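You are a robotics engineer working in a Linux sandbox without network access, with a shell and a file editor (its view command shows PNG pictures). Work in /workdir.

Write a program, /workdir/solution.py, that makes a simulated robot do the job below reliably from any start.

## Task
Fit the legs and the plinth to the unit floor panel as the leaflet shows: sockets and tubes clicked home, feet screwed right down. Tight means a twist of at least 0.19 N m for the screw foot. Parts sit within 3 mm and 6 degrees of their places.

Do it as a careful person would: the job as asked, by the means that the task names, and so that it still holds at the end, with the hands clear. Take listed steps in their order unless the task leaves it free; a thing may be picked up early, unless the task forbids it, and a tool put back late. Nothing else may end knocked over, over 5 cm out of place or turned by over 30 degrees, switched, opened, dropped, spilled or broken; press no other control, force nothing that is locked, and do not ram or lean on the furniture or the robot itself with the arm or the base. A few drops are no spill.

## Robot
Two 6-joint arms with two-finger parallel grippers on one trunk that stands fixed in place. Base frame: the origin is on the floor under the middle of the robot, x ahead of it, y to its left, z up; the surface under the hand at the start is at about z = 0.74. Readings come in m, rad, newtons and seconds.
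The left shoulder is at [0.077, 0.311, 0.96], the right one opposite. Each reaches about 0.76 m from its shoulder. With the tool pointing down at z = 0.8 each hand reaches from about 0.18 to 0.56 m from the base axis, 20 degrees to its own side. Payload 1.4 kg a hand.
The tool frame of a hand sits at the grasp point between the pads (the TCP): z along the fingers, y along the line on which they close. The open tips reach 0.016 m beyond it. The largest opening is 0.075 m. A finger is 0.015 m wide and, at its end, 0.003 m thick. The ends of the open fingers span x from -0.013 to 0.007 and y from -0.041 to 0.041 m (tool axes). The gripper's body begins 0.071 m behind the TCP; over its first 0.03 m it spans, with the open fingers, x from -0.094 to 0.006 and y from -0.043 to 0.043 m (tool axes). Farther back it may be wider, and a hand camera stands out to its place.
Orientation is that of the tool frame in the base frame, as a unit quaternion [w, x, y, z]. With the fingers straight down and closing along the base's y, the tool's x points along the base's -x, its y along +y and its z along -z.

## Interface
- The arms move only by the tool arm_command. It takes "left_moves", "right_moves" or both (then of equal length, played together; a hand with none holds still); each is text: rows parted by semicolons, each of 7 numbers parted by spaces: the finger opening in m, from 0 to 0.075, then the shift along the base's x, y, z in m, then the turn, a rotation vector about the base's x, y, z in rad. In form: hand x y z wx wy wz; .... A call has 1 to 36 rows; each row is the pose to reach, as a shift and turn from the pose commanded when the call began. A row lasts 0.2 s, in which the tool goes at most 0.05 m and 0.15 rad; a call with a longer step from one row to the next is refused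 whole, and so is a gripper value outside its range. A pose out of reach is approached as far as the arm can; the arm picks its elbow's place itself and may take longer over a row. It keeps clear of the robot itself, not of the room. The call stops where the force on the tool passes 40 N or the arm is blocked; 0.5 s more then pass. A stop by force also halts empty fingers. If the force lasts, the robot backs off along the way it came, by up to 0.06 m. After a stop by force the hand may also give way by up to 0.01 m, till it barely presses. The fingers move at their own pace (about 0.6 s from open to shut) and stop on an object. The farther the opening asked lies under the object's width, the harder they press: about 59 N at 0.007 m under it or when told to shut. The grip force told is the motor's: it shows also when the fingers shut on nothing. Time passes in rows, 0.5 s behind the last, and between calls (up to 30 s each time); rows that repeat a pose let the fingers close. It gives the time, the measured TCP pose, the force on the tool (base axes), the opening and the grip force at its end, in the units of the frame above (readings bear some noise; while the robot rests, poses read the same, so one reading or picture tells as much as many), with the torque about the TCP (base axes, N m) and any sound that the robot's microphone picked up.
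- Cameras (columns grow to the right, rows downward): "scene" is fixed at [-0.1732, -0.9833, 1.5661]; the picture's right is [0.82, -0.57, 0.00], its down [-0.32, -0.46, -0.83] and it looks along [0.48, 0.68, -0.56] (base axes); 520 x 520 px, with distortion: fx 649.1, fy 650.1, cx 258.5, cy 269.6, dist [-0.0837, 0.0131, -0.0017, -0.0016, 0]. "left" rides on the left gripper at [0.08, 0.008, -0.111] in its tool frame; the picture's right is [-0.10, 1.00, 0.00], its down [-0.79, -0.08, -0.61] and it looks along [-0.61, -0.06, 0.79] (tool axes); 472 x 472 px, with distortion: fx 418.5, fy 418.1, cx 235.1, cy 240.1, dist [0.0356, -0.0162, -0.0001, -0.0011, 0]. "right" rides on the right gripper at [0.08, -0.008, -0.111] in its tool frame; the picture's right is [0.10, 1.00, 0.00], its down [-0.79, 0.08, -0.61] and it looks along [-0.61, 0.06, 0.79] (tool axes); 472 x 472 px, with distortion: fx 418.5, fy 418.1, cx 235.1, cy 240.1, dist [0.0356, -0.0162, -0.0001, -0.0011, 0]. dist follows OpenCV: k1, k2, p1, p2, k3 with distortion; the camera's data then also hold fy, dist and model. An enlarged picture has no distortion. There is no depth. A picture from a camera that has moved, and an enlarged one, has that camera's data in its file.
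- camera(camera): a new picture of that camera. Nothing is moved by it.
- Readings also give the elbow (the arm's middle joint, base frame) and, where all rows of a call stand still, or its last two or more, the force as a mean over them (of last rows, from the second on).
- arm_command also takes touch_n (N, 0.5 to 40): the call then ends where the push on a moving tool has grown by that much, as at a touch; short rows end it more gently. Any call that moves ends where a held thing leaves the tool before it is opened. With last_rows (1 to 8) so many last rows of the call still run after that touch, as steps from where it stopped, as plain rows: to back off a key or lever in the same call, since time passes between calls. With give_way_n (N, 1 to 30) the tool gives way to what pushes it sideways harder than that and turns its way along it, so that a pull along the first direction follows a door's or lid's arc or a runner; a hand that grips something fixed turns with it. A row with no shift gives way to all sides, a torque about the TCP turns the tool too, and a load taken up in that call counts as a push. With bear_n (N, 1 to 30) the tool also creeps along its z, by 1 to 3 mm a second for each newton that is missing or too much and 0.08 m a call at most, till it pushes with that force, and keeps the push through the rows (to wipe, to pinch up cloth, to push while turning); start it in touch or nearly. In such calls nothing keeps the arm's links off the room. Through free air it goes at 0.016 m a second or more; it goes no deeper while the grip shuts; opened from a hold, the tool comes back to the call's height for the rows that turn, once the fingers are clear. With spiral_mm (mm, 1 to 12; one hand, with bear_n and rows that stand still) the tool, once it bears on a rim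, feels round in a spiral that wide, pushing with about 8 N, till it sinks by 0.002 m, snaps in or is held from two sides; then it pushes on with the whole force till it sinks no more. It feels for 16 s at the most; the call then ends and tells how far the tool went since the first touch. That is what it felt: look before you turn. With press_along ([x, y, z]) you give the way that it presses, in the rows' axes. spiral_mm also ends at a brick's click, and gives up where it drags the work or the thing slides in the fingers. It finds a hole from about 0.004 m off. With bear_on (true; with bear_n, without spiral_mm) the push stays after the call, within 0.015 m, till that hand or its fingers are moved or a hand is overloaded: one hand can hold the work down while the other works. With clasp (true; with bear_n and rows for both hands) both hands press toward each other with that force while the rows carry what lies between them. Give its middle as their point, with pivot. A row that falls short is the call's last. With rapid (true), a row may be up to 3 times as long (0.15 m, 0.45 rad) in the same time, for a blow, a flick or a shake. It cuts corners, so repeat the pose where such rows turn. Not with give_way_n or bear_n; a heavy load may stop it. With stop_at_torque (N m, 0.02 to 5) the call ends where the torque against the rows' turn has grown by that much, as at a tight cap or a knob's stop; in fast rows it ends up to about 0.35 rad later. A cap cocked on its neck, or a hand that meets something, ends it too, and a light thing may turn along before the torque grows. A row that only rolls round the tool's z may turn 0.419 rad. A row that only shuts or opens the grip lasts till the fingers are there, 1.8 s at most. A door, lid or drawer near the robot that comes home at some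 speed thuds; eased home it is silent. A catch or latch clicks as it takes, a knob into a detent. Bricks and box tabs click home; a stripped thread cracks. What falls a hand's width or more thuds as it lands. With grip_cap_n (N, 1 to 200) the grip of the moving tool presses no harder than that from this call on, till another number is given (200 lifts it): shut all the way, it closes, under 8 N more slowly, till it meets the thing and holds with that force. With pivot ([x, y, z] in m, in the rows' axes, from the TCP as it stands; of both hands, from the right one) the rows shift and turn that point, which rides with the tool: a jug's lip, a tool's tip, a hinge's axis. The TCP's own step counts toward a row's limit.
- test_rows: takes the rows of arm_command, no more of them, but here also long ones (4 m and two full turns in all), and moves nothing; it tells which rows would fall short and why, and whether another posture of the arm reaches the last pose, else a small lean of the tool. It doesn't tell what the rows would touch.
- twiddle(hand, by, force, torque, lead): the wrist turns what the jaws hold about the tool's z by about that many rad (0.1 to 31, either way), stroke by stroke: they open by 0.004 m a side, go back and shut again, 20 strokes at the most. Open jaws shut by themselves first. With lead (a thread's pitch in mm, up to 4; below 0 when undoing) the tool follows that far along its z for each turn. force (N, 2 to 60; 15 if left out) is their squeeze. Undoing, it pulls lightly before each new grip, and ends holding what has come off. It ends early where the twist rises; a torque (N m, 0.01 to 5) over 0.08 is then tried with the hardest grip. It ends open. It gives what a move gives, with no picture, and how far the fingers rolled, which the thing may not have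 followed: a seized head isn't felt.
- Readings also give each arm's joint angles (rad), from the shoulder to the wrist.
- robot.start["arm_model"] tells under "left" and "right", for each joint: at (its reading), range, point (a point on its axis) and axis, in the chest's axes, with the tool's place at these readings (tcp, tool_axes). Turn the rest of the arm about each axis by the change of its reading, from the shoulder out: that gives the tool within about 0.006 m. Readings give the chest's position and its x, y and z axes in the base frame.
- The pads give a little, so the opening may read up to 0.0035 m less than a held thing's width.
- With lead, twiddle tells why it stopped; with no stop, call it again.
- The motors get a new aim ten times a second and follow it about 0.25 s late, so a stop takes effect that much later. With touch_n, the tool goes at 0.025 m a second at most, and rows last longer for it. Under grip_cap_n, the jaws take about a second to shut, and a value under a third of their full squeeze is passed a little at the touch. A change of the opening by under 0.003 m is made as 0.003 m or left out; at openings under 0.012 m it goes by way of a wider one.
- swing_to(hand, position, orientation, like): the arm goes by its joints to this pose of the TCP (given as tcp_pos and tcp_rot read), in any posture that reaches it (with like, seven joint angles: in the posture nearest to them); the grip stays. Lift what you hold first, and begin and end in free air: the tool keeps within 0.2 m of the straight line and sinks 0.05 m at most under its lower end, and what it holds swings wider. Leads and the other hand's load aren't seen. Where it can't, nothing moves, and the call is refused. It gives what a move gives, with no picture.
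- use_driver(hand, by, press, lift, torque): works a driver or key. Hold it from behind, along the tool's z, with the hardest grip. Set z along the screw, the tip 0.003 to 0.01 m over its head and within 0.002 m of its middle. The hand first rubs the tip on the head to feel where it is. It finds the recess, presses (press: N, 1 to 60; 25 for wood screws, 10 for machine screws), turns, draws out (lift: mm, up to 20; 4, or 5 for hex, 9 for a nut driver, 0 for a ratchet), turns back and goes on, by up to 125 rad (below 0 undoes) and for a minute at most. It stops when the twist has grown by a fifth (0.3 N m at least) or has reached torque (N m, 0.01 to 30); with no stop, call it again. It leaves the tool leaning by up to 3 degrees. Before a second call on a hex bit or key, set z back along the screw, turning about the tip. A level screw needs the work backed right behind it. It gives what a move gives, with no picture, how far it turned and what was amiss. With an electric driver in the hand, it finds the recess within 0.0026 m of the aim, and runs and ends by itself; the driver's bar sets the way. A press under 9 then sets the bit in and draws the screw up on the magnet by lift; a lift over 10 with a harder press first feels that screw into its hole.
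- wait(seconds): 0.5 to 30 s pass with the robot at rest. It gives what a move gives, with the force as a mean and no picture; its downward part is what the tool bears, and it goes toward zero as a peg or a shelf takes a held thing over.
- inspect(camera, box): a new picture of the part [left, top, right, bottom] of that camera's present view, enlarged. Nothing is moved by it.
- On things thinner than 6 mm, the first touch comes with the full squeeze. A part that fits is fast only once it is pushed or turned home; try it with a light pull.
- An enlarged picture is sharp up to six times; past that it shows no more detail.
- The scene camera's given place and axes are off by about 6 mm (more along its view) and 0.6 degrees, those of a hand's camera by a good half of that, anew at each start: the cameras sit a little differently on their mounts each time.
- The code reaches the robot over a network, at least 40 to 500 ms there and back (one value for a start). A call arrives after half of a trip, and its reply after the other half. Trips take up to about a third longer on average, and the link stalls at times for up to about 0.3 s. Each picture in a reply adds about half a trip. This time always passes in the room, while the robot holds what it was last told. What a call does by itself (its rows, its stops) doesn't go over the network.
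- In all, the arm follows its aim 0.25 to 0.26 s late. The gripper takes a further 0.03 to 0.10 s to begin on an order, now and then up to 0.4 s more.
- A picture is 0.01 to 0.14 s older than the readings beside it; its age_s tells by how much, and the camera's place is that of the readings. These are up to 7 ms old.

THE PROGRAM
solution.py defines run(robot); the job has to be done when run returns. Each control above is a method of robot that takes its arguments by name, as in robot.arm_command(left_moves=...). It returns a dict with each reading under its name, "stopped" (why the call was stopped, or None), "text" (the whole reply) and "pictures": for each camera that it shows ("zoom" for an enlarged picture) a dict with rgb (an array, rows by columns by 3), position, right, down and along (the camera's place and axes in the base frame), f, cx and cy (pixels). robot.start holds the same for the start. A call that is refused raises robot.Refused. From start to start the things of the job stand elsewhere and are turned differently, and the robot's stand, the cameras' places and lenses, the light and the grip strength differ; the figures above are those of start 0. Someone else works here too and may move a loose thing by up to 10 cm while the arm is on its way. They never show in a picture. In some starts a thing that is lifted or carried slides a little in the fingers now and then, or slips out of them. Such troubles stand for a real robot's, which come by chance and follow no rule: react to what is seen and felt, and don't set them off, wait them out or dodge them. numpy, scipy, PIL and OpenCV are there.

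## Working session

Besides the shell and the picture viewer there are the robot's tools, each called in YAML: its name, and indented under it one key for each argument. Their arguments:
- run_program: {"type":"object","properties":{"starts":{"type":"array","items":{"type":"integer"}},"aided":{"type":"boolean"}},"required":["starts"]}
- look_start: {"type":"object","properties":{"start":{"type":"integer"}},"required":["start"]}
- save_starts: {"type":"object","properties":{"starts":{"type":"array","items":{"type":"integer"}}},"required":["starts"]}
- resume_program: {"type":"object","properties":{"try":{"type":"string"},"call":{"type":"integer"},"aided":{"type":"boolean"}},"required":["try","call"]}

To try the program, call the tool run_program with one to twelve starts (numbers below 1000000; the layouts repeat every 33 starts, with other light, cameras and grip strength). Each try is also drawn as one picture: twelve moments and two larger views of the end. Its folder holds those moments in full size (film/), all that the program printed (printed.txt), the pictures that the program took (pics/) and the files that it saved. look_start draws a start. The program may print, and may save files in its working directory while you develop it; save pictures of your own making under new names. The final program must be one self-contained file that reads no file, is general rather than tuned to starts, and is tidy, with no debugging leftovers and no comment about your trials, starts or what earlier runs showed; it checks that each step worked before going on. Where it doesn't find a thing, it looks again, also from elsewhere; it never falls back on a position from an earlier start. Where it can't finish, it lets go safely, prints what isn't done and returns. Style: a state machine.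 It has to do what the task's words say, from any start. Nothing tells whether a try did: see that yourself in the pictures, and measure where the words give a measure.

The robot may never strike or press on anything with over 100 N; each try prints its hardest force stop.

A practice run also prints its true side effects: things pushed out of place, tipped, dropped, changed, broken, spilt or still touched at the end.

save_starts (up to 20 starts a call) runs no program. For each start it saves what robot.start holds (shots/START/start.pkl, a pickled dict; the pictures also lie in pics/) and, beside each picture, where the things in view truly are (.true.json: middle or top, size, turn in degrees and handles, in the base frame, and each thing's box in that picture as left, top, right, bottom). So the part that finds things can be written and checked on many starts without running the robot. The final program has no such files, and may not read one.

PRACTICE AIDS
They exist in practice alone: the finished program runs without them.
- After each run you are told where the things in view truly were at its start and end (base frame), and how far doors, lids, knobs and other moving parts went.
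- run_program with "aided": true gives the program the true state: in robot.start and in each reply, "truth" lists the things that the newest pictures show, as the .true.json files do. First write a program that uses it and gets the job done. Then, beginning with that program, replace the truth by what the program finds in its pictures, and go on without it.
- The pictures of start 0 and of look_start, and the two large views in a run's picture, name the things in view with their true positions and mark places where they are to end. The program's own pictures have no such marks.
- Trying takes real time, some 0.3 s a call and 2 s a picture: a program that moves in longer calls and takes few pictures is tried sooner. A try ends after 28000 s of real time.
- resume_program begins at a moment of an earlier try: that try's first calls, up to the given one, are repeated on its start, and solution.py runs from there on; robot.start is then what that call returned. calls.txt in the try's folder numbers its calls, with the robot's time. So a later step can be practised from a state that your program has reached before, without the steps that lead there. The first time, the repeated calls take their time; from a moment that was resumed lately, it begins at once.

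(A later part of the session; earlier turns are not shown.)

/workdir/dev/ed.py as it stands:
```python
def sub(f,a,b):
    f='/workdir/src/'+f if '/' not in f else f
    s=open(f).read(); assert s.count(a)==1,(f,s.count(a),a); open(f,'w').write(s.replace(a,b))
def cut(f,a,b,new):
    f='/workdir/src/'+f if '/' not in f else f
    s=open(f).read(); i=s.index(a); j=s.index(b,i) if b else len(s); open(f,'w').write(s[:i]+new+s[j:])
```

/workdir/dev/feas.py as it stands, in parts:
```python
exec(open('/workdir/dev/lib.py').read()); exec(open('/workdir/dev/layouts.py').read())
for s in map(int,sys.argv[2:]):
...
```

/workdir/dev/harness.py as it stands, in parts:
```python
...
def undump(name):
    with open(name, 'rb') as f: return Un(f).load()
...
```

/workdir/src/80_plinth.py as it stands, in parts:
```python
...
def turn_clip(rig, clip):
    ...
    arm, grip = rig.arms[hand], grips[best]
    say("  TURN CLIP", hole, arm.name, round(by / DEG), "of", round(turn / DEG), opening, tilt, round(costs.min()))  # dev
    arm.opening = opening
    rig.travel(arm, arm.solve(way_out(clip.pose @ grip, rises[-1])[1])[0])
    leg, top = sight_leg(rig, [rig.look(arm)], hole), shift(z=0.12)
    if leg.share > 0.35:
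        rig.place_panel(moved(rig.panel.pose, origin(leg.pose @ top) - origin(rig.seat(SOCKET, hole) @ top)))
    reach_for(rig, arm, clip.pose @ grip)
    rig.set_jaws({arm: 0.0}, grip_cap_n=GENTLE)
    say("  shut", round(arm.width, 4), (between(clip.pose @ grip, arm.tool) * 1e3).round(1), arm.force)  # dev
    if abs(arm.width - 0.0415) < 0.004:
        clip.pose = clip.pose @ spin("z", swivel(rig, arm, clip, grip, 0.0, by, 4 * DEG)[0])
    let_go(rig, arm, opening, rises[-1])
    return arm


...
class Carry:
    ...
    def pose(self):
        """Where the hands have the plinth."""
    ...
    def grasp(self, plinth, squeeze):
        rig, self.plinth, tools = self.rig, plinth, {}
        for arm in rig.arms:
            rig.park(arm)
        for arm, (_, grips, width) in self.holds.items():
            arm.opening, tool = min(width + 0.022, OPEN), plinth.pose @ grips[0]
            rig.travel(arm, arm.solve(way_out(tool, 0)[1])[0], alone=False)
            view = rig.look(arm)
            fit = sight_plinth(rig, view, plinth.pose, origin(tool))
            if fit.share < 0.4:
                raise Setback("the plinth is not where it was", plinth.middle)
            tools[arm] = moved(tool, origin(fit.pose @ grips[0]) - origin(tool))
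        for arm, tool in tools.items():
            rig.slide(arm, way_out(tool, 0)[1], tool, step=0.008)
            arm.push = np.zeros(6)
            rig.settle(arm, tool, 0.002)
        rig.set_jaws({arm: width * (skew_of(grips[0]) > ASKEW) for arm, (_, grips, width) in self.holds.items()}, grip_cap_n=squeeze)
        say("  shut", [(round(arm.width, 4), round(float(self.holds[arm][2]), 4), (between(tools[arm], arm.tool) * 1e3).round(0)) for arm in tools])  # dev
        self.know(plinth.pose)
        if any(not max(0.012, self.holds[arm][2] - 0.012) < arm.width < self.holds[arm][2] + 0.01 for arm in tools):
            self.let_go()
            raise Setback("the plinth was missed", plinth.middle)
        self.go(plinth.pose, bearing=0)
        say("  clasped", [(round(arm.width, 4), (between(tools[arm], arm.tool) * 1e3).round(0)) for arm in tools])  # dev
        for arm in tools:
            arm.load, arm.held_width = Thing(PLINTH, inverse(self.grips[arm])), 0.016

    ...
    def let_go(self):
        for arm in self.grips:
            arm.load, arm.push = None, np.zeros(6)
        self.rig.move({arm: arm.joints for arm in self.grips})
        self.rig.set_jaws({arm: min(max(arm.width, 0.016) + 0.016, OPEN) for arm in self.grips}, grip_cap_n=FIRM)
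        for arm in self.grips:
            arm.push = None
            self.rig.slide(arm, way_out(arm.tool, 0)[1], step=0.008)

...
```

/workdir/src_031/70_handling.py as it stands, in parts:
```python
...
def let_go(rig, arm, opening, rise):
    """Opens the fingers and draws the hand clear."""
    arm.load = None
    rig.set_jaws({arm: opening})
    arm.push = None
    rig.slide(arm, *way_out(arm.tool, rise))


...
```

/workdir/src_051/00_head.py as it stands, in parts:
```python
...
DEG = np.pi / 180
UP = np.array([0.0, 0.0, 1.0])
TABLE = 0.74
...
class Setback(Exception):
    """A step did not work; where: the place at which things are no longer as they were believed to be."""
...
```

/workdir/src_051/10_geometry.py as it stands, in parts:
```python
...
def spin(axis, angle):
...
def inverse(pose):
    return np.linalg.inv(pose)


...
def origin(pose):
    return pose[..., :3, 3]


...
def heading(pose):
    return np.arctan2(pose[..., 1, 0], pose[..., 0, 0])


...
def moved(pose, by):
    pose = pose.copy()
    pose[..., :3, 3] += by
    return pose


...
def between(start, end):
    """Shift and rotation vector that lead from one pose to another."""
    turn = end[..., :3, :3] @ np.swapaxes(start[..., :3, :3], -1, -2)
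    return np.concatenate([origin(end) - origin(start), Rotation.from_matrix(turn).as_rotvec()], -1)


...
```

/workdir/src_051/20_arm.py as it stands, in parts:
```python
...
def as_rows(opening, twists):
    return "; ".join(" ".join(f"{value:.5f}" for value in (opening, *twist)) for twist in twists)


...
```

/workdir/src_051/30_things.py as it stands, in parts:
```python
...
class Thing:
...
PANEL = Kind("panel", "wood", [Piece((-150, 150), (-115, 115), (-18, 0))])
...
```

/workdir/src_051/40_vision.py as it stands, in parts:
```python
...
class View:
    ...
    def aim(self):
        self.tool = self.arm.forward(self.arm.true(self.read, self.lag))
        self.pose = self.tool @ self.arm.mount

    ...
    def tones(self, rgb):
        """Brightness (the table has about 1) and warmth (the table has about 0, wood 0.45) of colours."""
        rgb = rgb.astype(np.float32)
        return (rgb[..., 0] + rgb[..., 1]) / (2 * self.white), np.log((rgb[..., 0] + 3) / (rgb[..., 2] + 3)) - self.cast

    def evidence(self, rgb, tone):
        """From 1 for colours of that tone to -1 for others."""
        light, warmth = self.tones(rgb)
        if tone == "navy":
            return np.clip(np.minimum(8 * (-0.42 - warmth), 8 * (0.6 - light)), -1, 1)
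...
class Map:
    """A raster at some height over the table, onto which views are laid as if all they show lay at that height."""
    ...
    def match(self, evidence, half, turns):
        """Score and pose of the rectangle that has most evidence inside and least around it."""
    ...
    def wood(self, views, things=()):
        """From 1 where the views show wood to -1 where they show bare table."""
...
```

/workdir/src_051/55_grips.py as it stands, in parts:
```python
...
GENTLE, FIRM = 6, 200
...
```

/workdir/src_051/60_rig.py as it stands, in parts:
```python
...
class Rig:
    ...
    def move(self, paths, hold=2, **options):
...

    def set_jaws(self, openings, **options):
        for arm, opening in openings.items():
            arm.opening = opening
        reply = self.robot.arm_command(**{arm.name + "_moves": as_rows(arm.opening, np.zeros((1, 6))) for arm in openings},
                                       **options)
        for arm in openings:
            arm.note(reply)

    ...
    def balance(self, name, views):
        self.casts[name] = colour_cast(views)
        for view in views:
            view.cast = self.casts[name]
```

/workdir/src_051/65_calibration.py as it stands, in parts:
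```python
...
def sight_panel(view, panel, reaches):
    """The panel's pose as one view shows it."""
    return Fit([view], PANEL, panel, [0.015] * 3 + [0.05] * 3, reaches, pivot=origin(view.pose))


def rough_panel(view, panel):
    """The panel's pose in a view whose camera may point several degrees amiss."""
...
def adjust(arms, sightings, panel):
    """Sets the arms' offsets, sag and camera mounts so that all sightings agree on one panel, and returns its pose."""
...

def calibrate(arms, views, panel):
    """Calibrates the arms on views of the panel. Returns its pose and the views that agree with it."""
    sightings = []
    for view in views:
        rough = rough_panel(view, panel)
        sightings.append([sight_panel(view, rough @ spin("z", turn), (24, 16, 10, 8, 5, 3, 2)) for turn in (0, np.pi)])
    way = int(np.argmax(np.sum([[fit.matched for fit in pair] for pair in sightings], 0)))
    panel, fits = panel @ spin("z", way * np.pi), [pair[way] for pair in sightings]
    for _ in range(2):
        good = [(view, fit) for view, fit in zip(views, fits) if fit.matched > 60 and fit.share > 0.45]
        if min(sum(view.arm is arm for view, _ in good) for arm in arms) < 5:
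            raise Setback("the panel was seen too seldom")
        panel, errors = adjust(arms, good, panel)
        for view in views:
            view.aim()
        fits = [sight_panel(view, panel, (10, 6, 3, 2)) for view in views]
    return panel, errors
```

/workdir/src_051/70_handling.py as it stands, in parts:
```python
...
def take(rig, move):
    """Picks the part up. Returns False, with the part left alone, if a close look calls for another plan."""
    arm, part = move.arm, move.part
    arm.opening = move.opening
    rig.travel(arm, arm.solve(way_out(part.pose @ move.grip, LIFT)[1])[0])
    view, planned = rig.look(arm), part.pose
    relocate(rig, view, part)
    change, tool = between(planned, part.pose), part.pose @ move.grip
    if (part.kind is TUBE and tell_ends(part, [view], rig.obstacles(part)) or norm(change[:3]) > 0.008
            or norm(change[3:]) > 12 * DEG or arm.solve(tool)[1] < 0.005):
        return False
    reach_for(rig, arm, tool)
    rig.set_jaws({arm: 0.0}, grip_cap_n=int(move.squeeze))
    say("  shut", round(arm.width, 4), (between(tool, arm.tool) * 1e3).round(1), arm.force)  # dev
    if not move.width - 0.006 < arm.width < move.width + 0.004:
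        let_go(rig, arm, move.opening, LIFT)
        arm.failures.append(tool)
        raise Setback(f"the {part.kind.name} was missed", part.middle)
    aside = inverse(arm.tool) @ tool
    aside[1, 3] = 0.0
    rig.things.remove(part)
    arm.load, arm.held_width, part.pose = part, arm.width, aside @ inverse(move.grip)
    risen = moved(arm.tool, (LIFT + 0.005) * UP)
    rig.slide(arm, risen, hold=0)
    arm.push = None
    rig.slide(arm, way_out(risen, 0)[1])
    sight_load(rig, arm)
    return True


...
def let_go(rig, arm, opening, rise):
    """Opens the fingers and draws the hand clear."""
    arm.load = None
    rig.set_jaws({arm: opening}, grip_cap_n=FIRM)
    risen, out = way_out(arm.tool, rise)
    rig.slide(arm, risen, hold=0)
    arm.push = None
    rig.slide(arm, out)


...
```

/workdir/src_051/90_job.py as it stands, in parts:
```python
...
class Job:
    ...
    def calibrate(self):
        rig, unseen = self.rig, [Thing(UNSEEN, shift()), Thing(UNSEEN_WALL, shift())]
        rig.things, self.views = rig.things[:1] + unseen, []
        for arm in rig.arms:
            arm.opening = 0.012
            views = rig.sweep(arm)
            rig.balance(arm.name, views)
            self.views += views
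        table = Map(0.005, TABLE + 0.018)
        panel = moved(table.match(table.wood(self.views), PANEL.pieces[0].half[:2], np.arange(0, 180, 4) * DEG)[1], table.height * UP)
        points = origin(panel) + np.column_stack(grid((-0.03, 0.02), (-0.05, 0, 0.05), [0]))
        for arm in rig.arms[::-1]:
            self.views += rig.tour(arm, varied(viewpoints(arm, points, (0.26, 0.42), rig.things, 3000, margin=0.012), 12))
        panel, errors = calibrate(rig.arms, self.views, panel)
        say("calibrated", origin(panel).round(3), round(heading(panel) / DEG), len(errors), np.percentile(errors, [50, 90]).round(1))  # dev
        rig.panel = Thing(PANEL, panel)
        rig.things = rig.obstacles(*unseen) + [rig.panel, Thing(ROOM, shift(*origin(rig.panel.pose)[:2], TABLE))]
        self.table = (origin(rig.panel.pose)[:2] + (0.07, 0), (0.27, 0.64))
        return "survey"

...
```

```bash
cd /workdir; python3 - <<'P'
exec(open('dev/ed.py').read())
sub('60_rig.py','''    def set_jaws(self, openings, **options):
        for arm, opening in openings.items():
            arm.opening = opening
        reply = self.robot.arm_command(**{arm.name + "_moves": as_rows(arm.opening, np.zeros((1, 6))) for arm in openings},
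                                       **options)''','''    def set_jaws(self, openings, squeeze=FIRM):
        for arm, opening in openings.items():
            arm.opening = opening
        reply = self.robot.arm_command(**{arm.name + "_moves": as_rows(arm.opening, np.zeros((1, 6))) for arm in openings},
                                       grip_cap_n=int(squeeze))''')
sub('70_handling.py','rig.set_jaws({arm: 0.0}, grip_cap_n=int(move.squeeze))','rig.set_jaws({arm: 0.0}, move.squeeze)')
sub('70_handling.py','rig.set_jaws({arm: opening}, grip_cap_n=FIRM)','rig.set_jaws({arm: opening})')
sub('80_plinth.py','grip_cap_n=GENTLE','GENTLE')
sub('80_plinth.py','grip_cap_n=squeeze','squeeze')
sub('80_plinth.py',', grip_cap_n=FIRM','')
sub('40_vision.py','''        """Brightness (the table has about 1) and warmth (the table has about 0, wood 0.45) of colours."""
        rgb = rgb.astype(np.float32)
        return (rgb[..., 0] + rgb[..., 1]) / (2 * self.white), np.log((rgb[..., 0] + 3) / (rgb[..., 2] + 3)) - self.cast
''','''        """Brightness (the table has about 1) and warmth (the table has about 0, wood 0.45) of colours.

        A colour whose red is overexposed does not count as cold.
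        """
        red, green, blue = np.moveaxis(rgb.astype(np.float32), -1, 0)
        warmth = np.log((red + 3) / (blue + 3)) - self.cast
        return (red + green) / (2 * self.white), np.maximum(warmth, 0.03 * np.minimum(red - 250, 0))
''')
cut('65_calibration.py','def calibrate(',None,'''def calibrate(arms, views, panel):
    """Calibrates the arms on views of the panel, the clearest first. Returns its pose."""
    def from_afar(view, turns):
        rough = rough_panel(view, panel)
        return [sight_panel(view, rough @ spin("z", turn), (24, 16, 10, 8, 5, 3, 2)) for turn in turns]

    def clarity(fit):
        return fit.matched * fit.share ** 2

    pairs = [from_afar(view, (0, np.pi)) for view in views]
    way = int(np.argmax(np.sum([list(map(clarity, pair)) for pair in pairs], 0)))
    panel, fits = panel @ spin("z", way * np.pi), [pair[way] for pair in pairs]
    for round_ in range(6):
        sightings = sorted(zip(views, fits), key=lambda sighting: -clarity(sighting[1]))
        own = [[(view, fit) for view, fit in sightings if view.arm is arm] for arm in arms]
        counts = [sum(fit.matched > 60 and fit.share > 0.55 for _, fit in ranked) for ranked in own]
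        say("  clear views", counts)  # dev
        panel, errors = adjust(arms, [sighting for ranked, count in zip(own, counts) for sighting in ranked[:max(count, 2)]], panel)
        for view in views:
            view.aim()
        if round_ >= 2 and min(counts) >= 7:
            say("calibrated", origin(panel).round(3), round(heading(panel) / DEG), len(errors), np.percentile(errors, [50, 90]).round(1))  # dev
            return panel
        fits = [sight_panel(view, panel, (10, 6, 3, 2)) for view in views]
        fits = [fit if fit.share > 0.6 else max([fit] + from_afar(view, [0]), key=clarity) for view, fit in zip(views, fits)]
    raise Setback("the panel was seen too seldom")
''')
sub('90_job.py','''        panel, errors = calibrate(rig.arms, self.views, panel)
        say("calibrated", origin(panel).round(3), round(heading(panel) / DEG), len(errors), np.percentile(errors, [50, 90]).round(1))  # dev
        rig.panel = Thing(PANEL, panel)
''','''        rig.panel = Thing(PANEL, calibrate(rig.arms, self.views, panel))
''')
P
cat > dev/cal3.py <<'P'
exec(open('/workdir/dev/lib.py').read())
out=[]
def say(*a): out.append(' '.join(str(x) for x in a).replace('  clear views','').replace('np.int64',''))
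for f in sys.argv[1:]:
    try: job=undump(f)[0]
    except Exception as e: print(f,'unreadable',e); continue
    V=job.views[:36]; rig=job.rig
    if len(V)<20: continue
    old=[v.pose for v in V]; t=time.process_time(); out.clear()
    for a in rig.arms:
        a.offset=np.zeros(6); a.flex=np.array([0.05, 0.05, 0.05, 1.0, 0.7, 0.7]) * DEG; a.mount=a.given_mount
    for v in V: v.aim(); v.cast=0.3
    oc=dict(rig.casts)
    for a in rig.arms:
        rig.balance(a.name,[v for v in V[:12] if v.arm is a])
        for v in V:
            if v.arm is a: v.cast=rig.casts[a.name]
    table = Map(0.005, TABLE + 0.018)
    panel = moved(table.match(table.wood(V[:12]), PANEL.pieces[0].half[:2], np.arange(0, 180, 4) * DEG)[1], table.height * UP)
    try: p=calibrate(rig.arms,V,panel)
    except Setback as e: print(f,'FAIL',out); continue
    d=np.abs([between(inverse(rig.panel.pose)@o,inverse(p)@v.pose) for o,v in zip(old,V)]).max(0)*1e3 if rig.panel else np.zeros(6)
    print(f[5:16],[round(rig.casts[k]-oc[k],2) for k in oc],''.join(out),d[:3].max().round(1),d[3:].max().round(1),round(time.process_time()-t))
P
ls runs/051*/ck_0[012]*_survey.pkl runs/051_start64/ck_0[012]*_recover.pkl runs/04[69]*/ck_00*_survey.pkl | OMP_NUM_THREADS=1 xargs -P2 -n10 python3 dev/cal3.py
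```

```text
046_start69 [0.0, 0.0]  [(12), (12)] [(16), (14)] [(16), (14)]calibrated [ 0.435 -0.086  0.758] -91 30 [1.7 3.6] 0.2 0.3 6
046_start70 [0.0, 0.0]  [(10), (14)] [(14), (14)] [(14), (14)]calibrated [0.509 0.035 0.758] -91 28 [1.5 2.6] 0.1 0.3 6
046_start74 [0.0, 0.0]  [(15), (14)] [(15), (14)] [(15), (14)]calibrated [ 0.502 -0.105  0.758] -89 29 [1.6 3.1] 0.1 0.1 6
046_start78 [0.0, 0.0]  [(13), (14)] [(14), (14)] [(14), (14)]calibrated [ 0.469 -0.057  0.758] -7 28 [1.7 3.7] 0.1 0.3 7
046_start81 [0.0, 0.0]  [(10), (9)] [(14), (13)] [(14), (13)]calibrated [ 0.506 -0.102  0.758] -90 27 [1.7 3. ] 0.1 0.1 6
046_start85 [0.0, 0.0]  [(8), (10)] [(14), (14)] [(14), (14)]calibrated [ 0.551 -0.05   0.758] -90 28 [1.4 3.1] 0.1 0.3 6
046_start89 [0.0, 0.0]  [(16), (13)] [(16), (13)] [(16), (13)]calibrated [ 0.464 -0.154  0.758] -87 29 [1.9 3.1] 0.1 0.2 6
046_start91 [0.0, 0.0]  [(14), (12)] [(14), (14)] [(14), (14)]calibrated [ 0.458 -0.108  0.758] -91 28 [1.8 4.2] 0.1 0.2 6
046_start92 [0.0, 0.0]  [(13), (15)] [(14), (16)] [(14), (16)]calibrated [0.434 0.053 0.758] -91 30 [1.5 2.6] 0.1 0.2 6
046_start93 [0.0, 0.0]  [(13), (14)] [(13), (14)] [(13), (14)]calibrated [0.46  0.062 0.758] -2 27 [1.6 2.8] 0.1 0.2 7
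046_start95 [0.0, 0.0]  [(9), (6)] [(14), (14)] [(14), (14)]calibrated [ 0.503 -0.049  0.758] -97 28 [2.  3.4] 0.2 0.3 7
046_start98 [0.0, 0.0]  [(13), (14)] [(13), (14)] [(13), (14)]calibrated [0.472 0.066 0.758] -84 27 [1.9 3.3] 0.1 0.2 6
049_start33 [0.0, 0.0]  [(14), (14)] [(14), (14)] [(14), (14)]calibrated [ 0.505 -0.021  0.758] -89 28 [1.8 3. ] 0.1 0.2 6
049_start34 [0.0, 0.0]  [(14), (13)] [(15), (14)] [(15), (14)]calibrated [ 0.508 -0.102  0.758] -92 29 [1.8 3.4] 0.1 0.3 7
049_start35 [0.0, 0.0]  [(14), (14)] [(14), (14)] [(14), (14)]calibrated [0.49  0.04  0.758] -92 28 [1.9 3.4] 0.3 0.3 6
049_start38 [0.0, 0.0]  [(16), (13)] [(16), (13)] [(16), (13)]calibrated [ 0.394 -0.159  0.758] -91 29 [1.8 2.8] 0.1 0.3 6
049_start39 [0.0, 0.0]  [(14), (14)] [(14), (14)] [(14), (14)]calibrated [0.45  0.018 0.758] -90 28 [2.  3.1] 0.5 1.6 6
049_start40 [0.0, 0.0]  [(12), (14)] [(14), (14)] [(14), (14)]calibrated [ 0.432 -0.012  0.758] -92 28 [2.3 4.9] 0.5 1.0 7
049_start42 [0.0, 0.0]  [(15), (13)] [(16), (13)] [(16), (13)]calibrated [ 0.445 -0.155  0.758] -91 29 [1.7 3.4] 0.1 0.2 6
049_start43 [0.0, 0.0]  [(14), (13)] [(15), (14)] [(15), (14)]calibrated [ 0.421 -0.052  0.758] -93 29 [1.9 4. ] 0.1 0.1 7
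051_start53 [0.0, 0.0]  [(13), (14)] [(13), (14)] [(13), (14)]calibrated [0.417 0.119 0.758] -92 27 [1.8 2.7] 0.1 0.7 6
051_start54 [0.0, 0.0]  [(14), (14)] [(14), (14)] [(14), (14)]calibrated [ 0.426 -0.014  0.758] -87 28 [1.6 2.4] 0.1 0.3 6
051_start55 [0.0, 0.0]  [(14), (13)] [(13), (13)] [(13), (13)]calibrated [ 0.43  -0.04   0.758] -92 26 [2.4 4.3] 0.2 0.5 6
051_start57 [0.0, 0.0]  [(13), (12)] [(13), (13)] [(13), (13)]calibrated [0.394 0.046 0.758] -91 26 [1.8 2.8] 0.1 0.3 6
051_start61 [0.0, 0.0]  [(14), (13)] [(16), (13)] [(16), (13)]calibrated [ 0.431 -0.107  0.758] -96 29 [1.7 3.3] 0.1 0.3 6
051_start63 [0.0, 0.0]  [(16), (13)] [(17), (13)] [(17), (13)]calibrated [ 0.401 -0.161  0.758] -92 30 [1.2 2.4] 0.1 0.2 6
051_start64 [0.04, 0.01]  [(2), (5)] [(15), (14)] [(14), (14)]calibrated [ 0.562 -0.121  0.758] -92 28 [1.6 2.9] 0.0 0.0 6
049_start44 [0.0, 0.0]  [(17), (13)] [(17), (13)] [(17), (13)]calibrated [ 0.409 -0.16   0.758] -91 30 [2.  4.1] 0.1 0.2 7
049_start46 [0.0, 0.0]  [(9), (11)] [(17), (13)] [(17), (13)]calibrated [ 0.456 -0.096  0.758] -89 30 [2.  4.5] 0.2 0.4 6
049_start47 [0.0, 0.0]  [(13), (14)] [(13), (16)] [(13), (16)]calibrated [0.446 0.193 0.758] -91 29 [1.9 3.8] 0.1 0.2 6
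049_start57 [0.0, 0.0]  [(13), (14)] [(13), (14)] [(13), (14)]calibrated [0.393 0.046 0.758] -91 27 [2.  2.8] 1.6 3.6 6
051_start38 [0.0, 0.0]  [(16), (13)] [(16), (13)] [(16), (13)]calibrated [ 0.394 -0.159  0.758] -91 29 [1.7 2.8] 0.1 0.3 7
051_start44 [0.0, 0.0]  [(17), (13)] [(17), (13)] [(17), (13)]calibrated [ 0.409 -0.16   0.758] -91 30 [2.  3.8] 0.1 0.2 6
051_start49 [0.0, 0.0]  [(15), (14)] [(15), (14)] [(15), (14)]calibrated [ 0.446 -0.059  0.758] -91 29 [2.  3.2] 0.1 0.2 6
051_start50 [0.0, 0.0]  [(12), (13)] [(14), (14)] [(14), (14)]calibrated [ 0.461 -0.06   0.758] -88 28 [1.6 3. ] 0.2 0.4 6
051_start51 [0.0, 0.0]  [(17), (13)] [(17), (13)] [(17), (13)]calibrated [ 0.401 -0.162  0.758] -92 30 [2.  3.4] 0.3 0.5 6
051_start64 [0.01, 0.0]  [(1), (4)] [(15), (14)] [(15), (14)]calibrated [ 0.562 -0.121  0.758] -92 29 [1.6 3. ] 0.0 0.0 6
051_start64 [0.03, 0.01]  [(2), (5)] [(15), (14)] [(15), (14)]calibrated [ 0.562 -0.121  0.758] -92 29 [1.9 2.8] 0.0 0.0 6
051_start64 [0.03, 0.01]  [(3), (5)] [(15), (14)] [(15), (14)]calibrated [ 0.562 -0.12   0.758] -92 29 [1.7 3.4] 0.2 0.5 7
```

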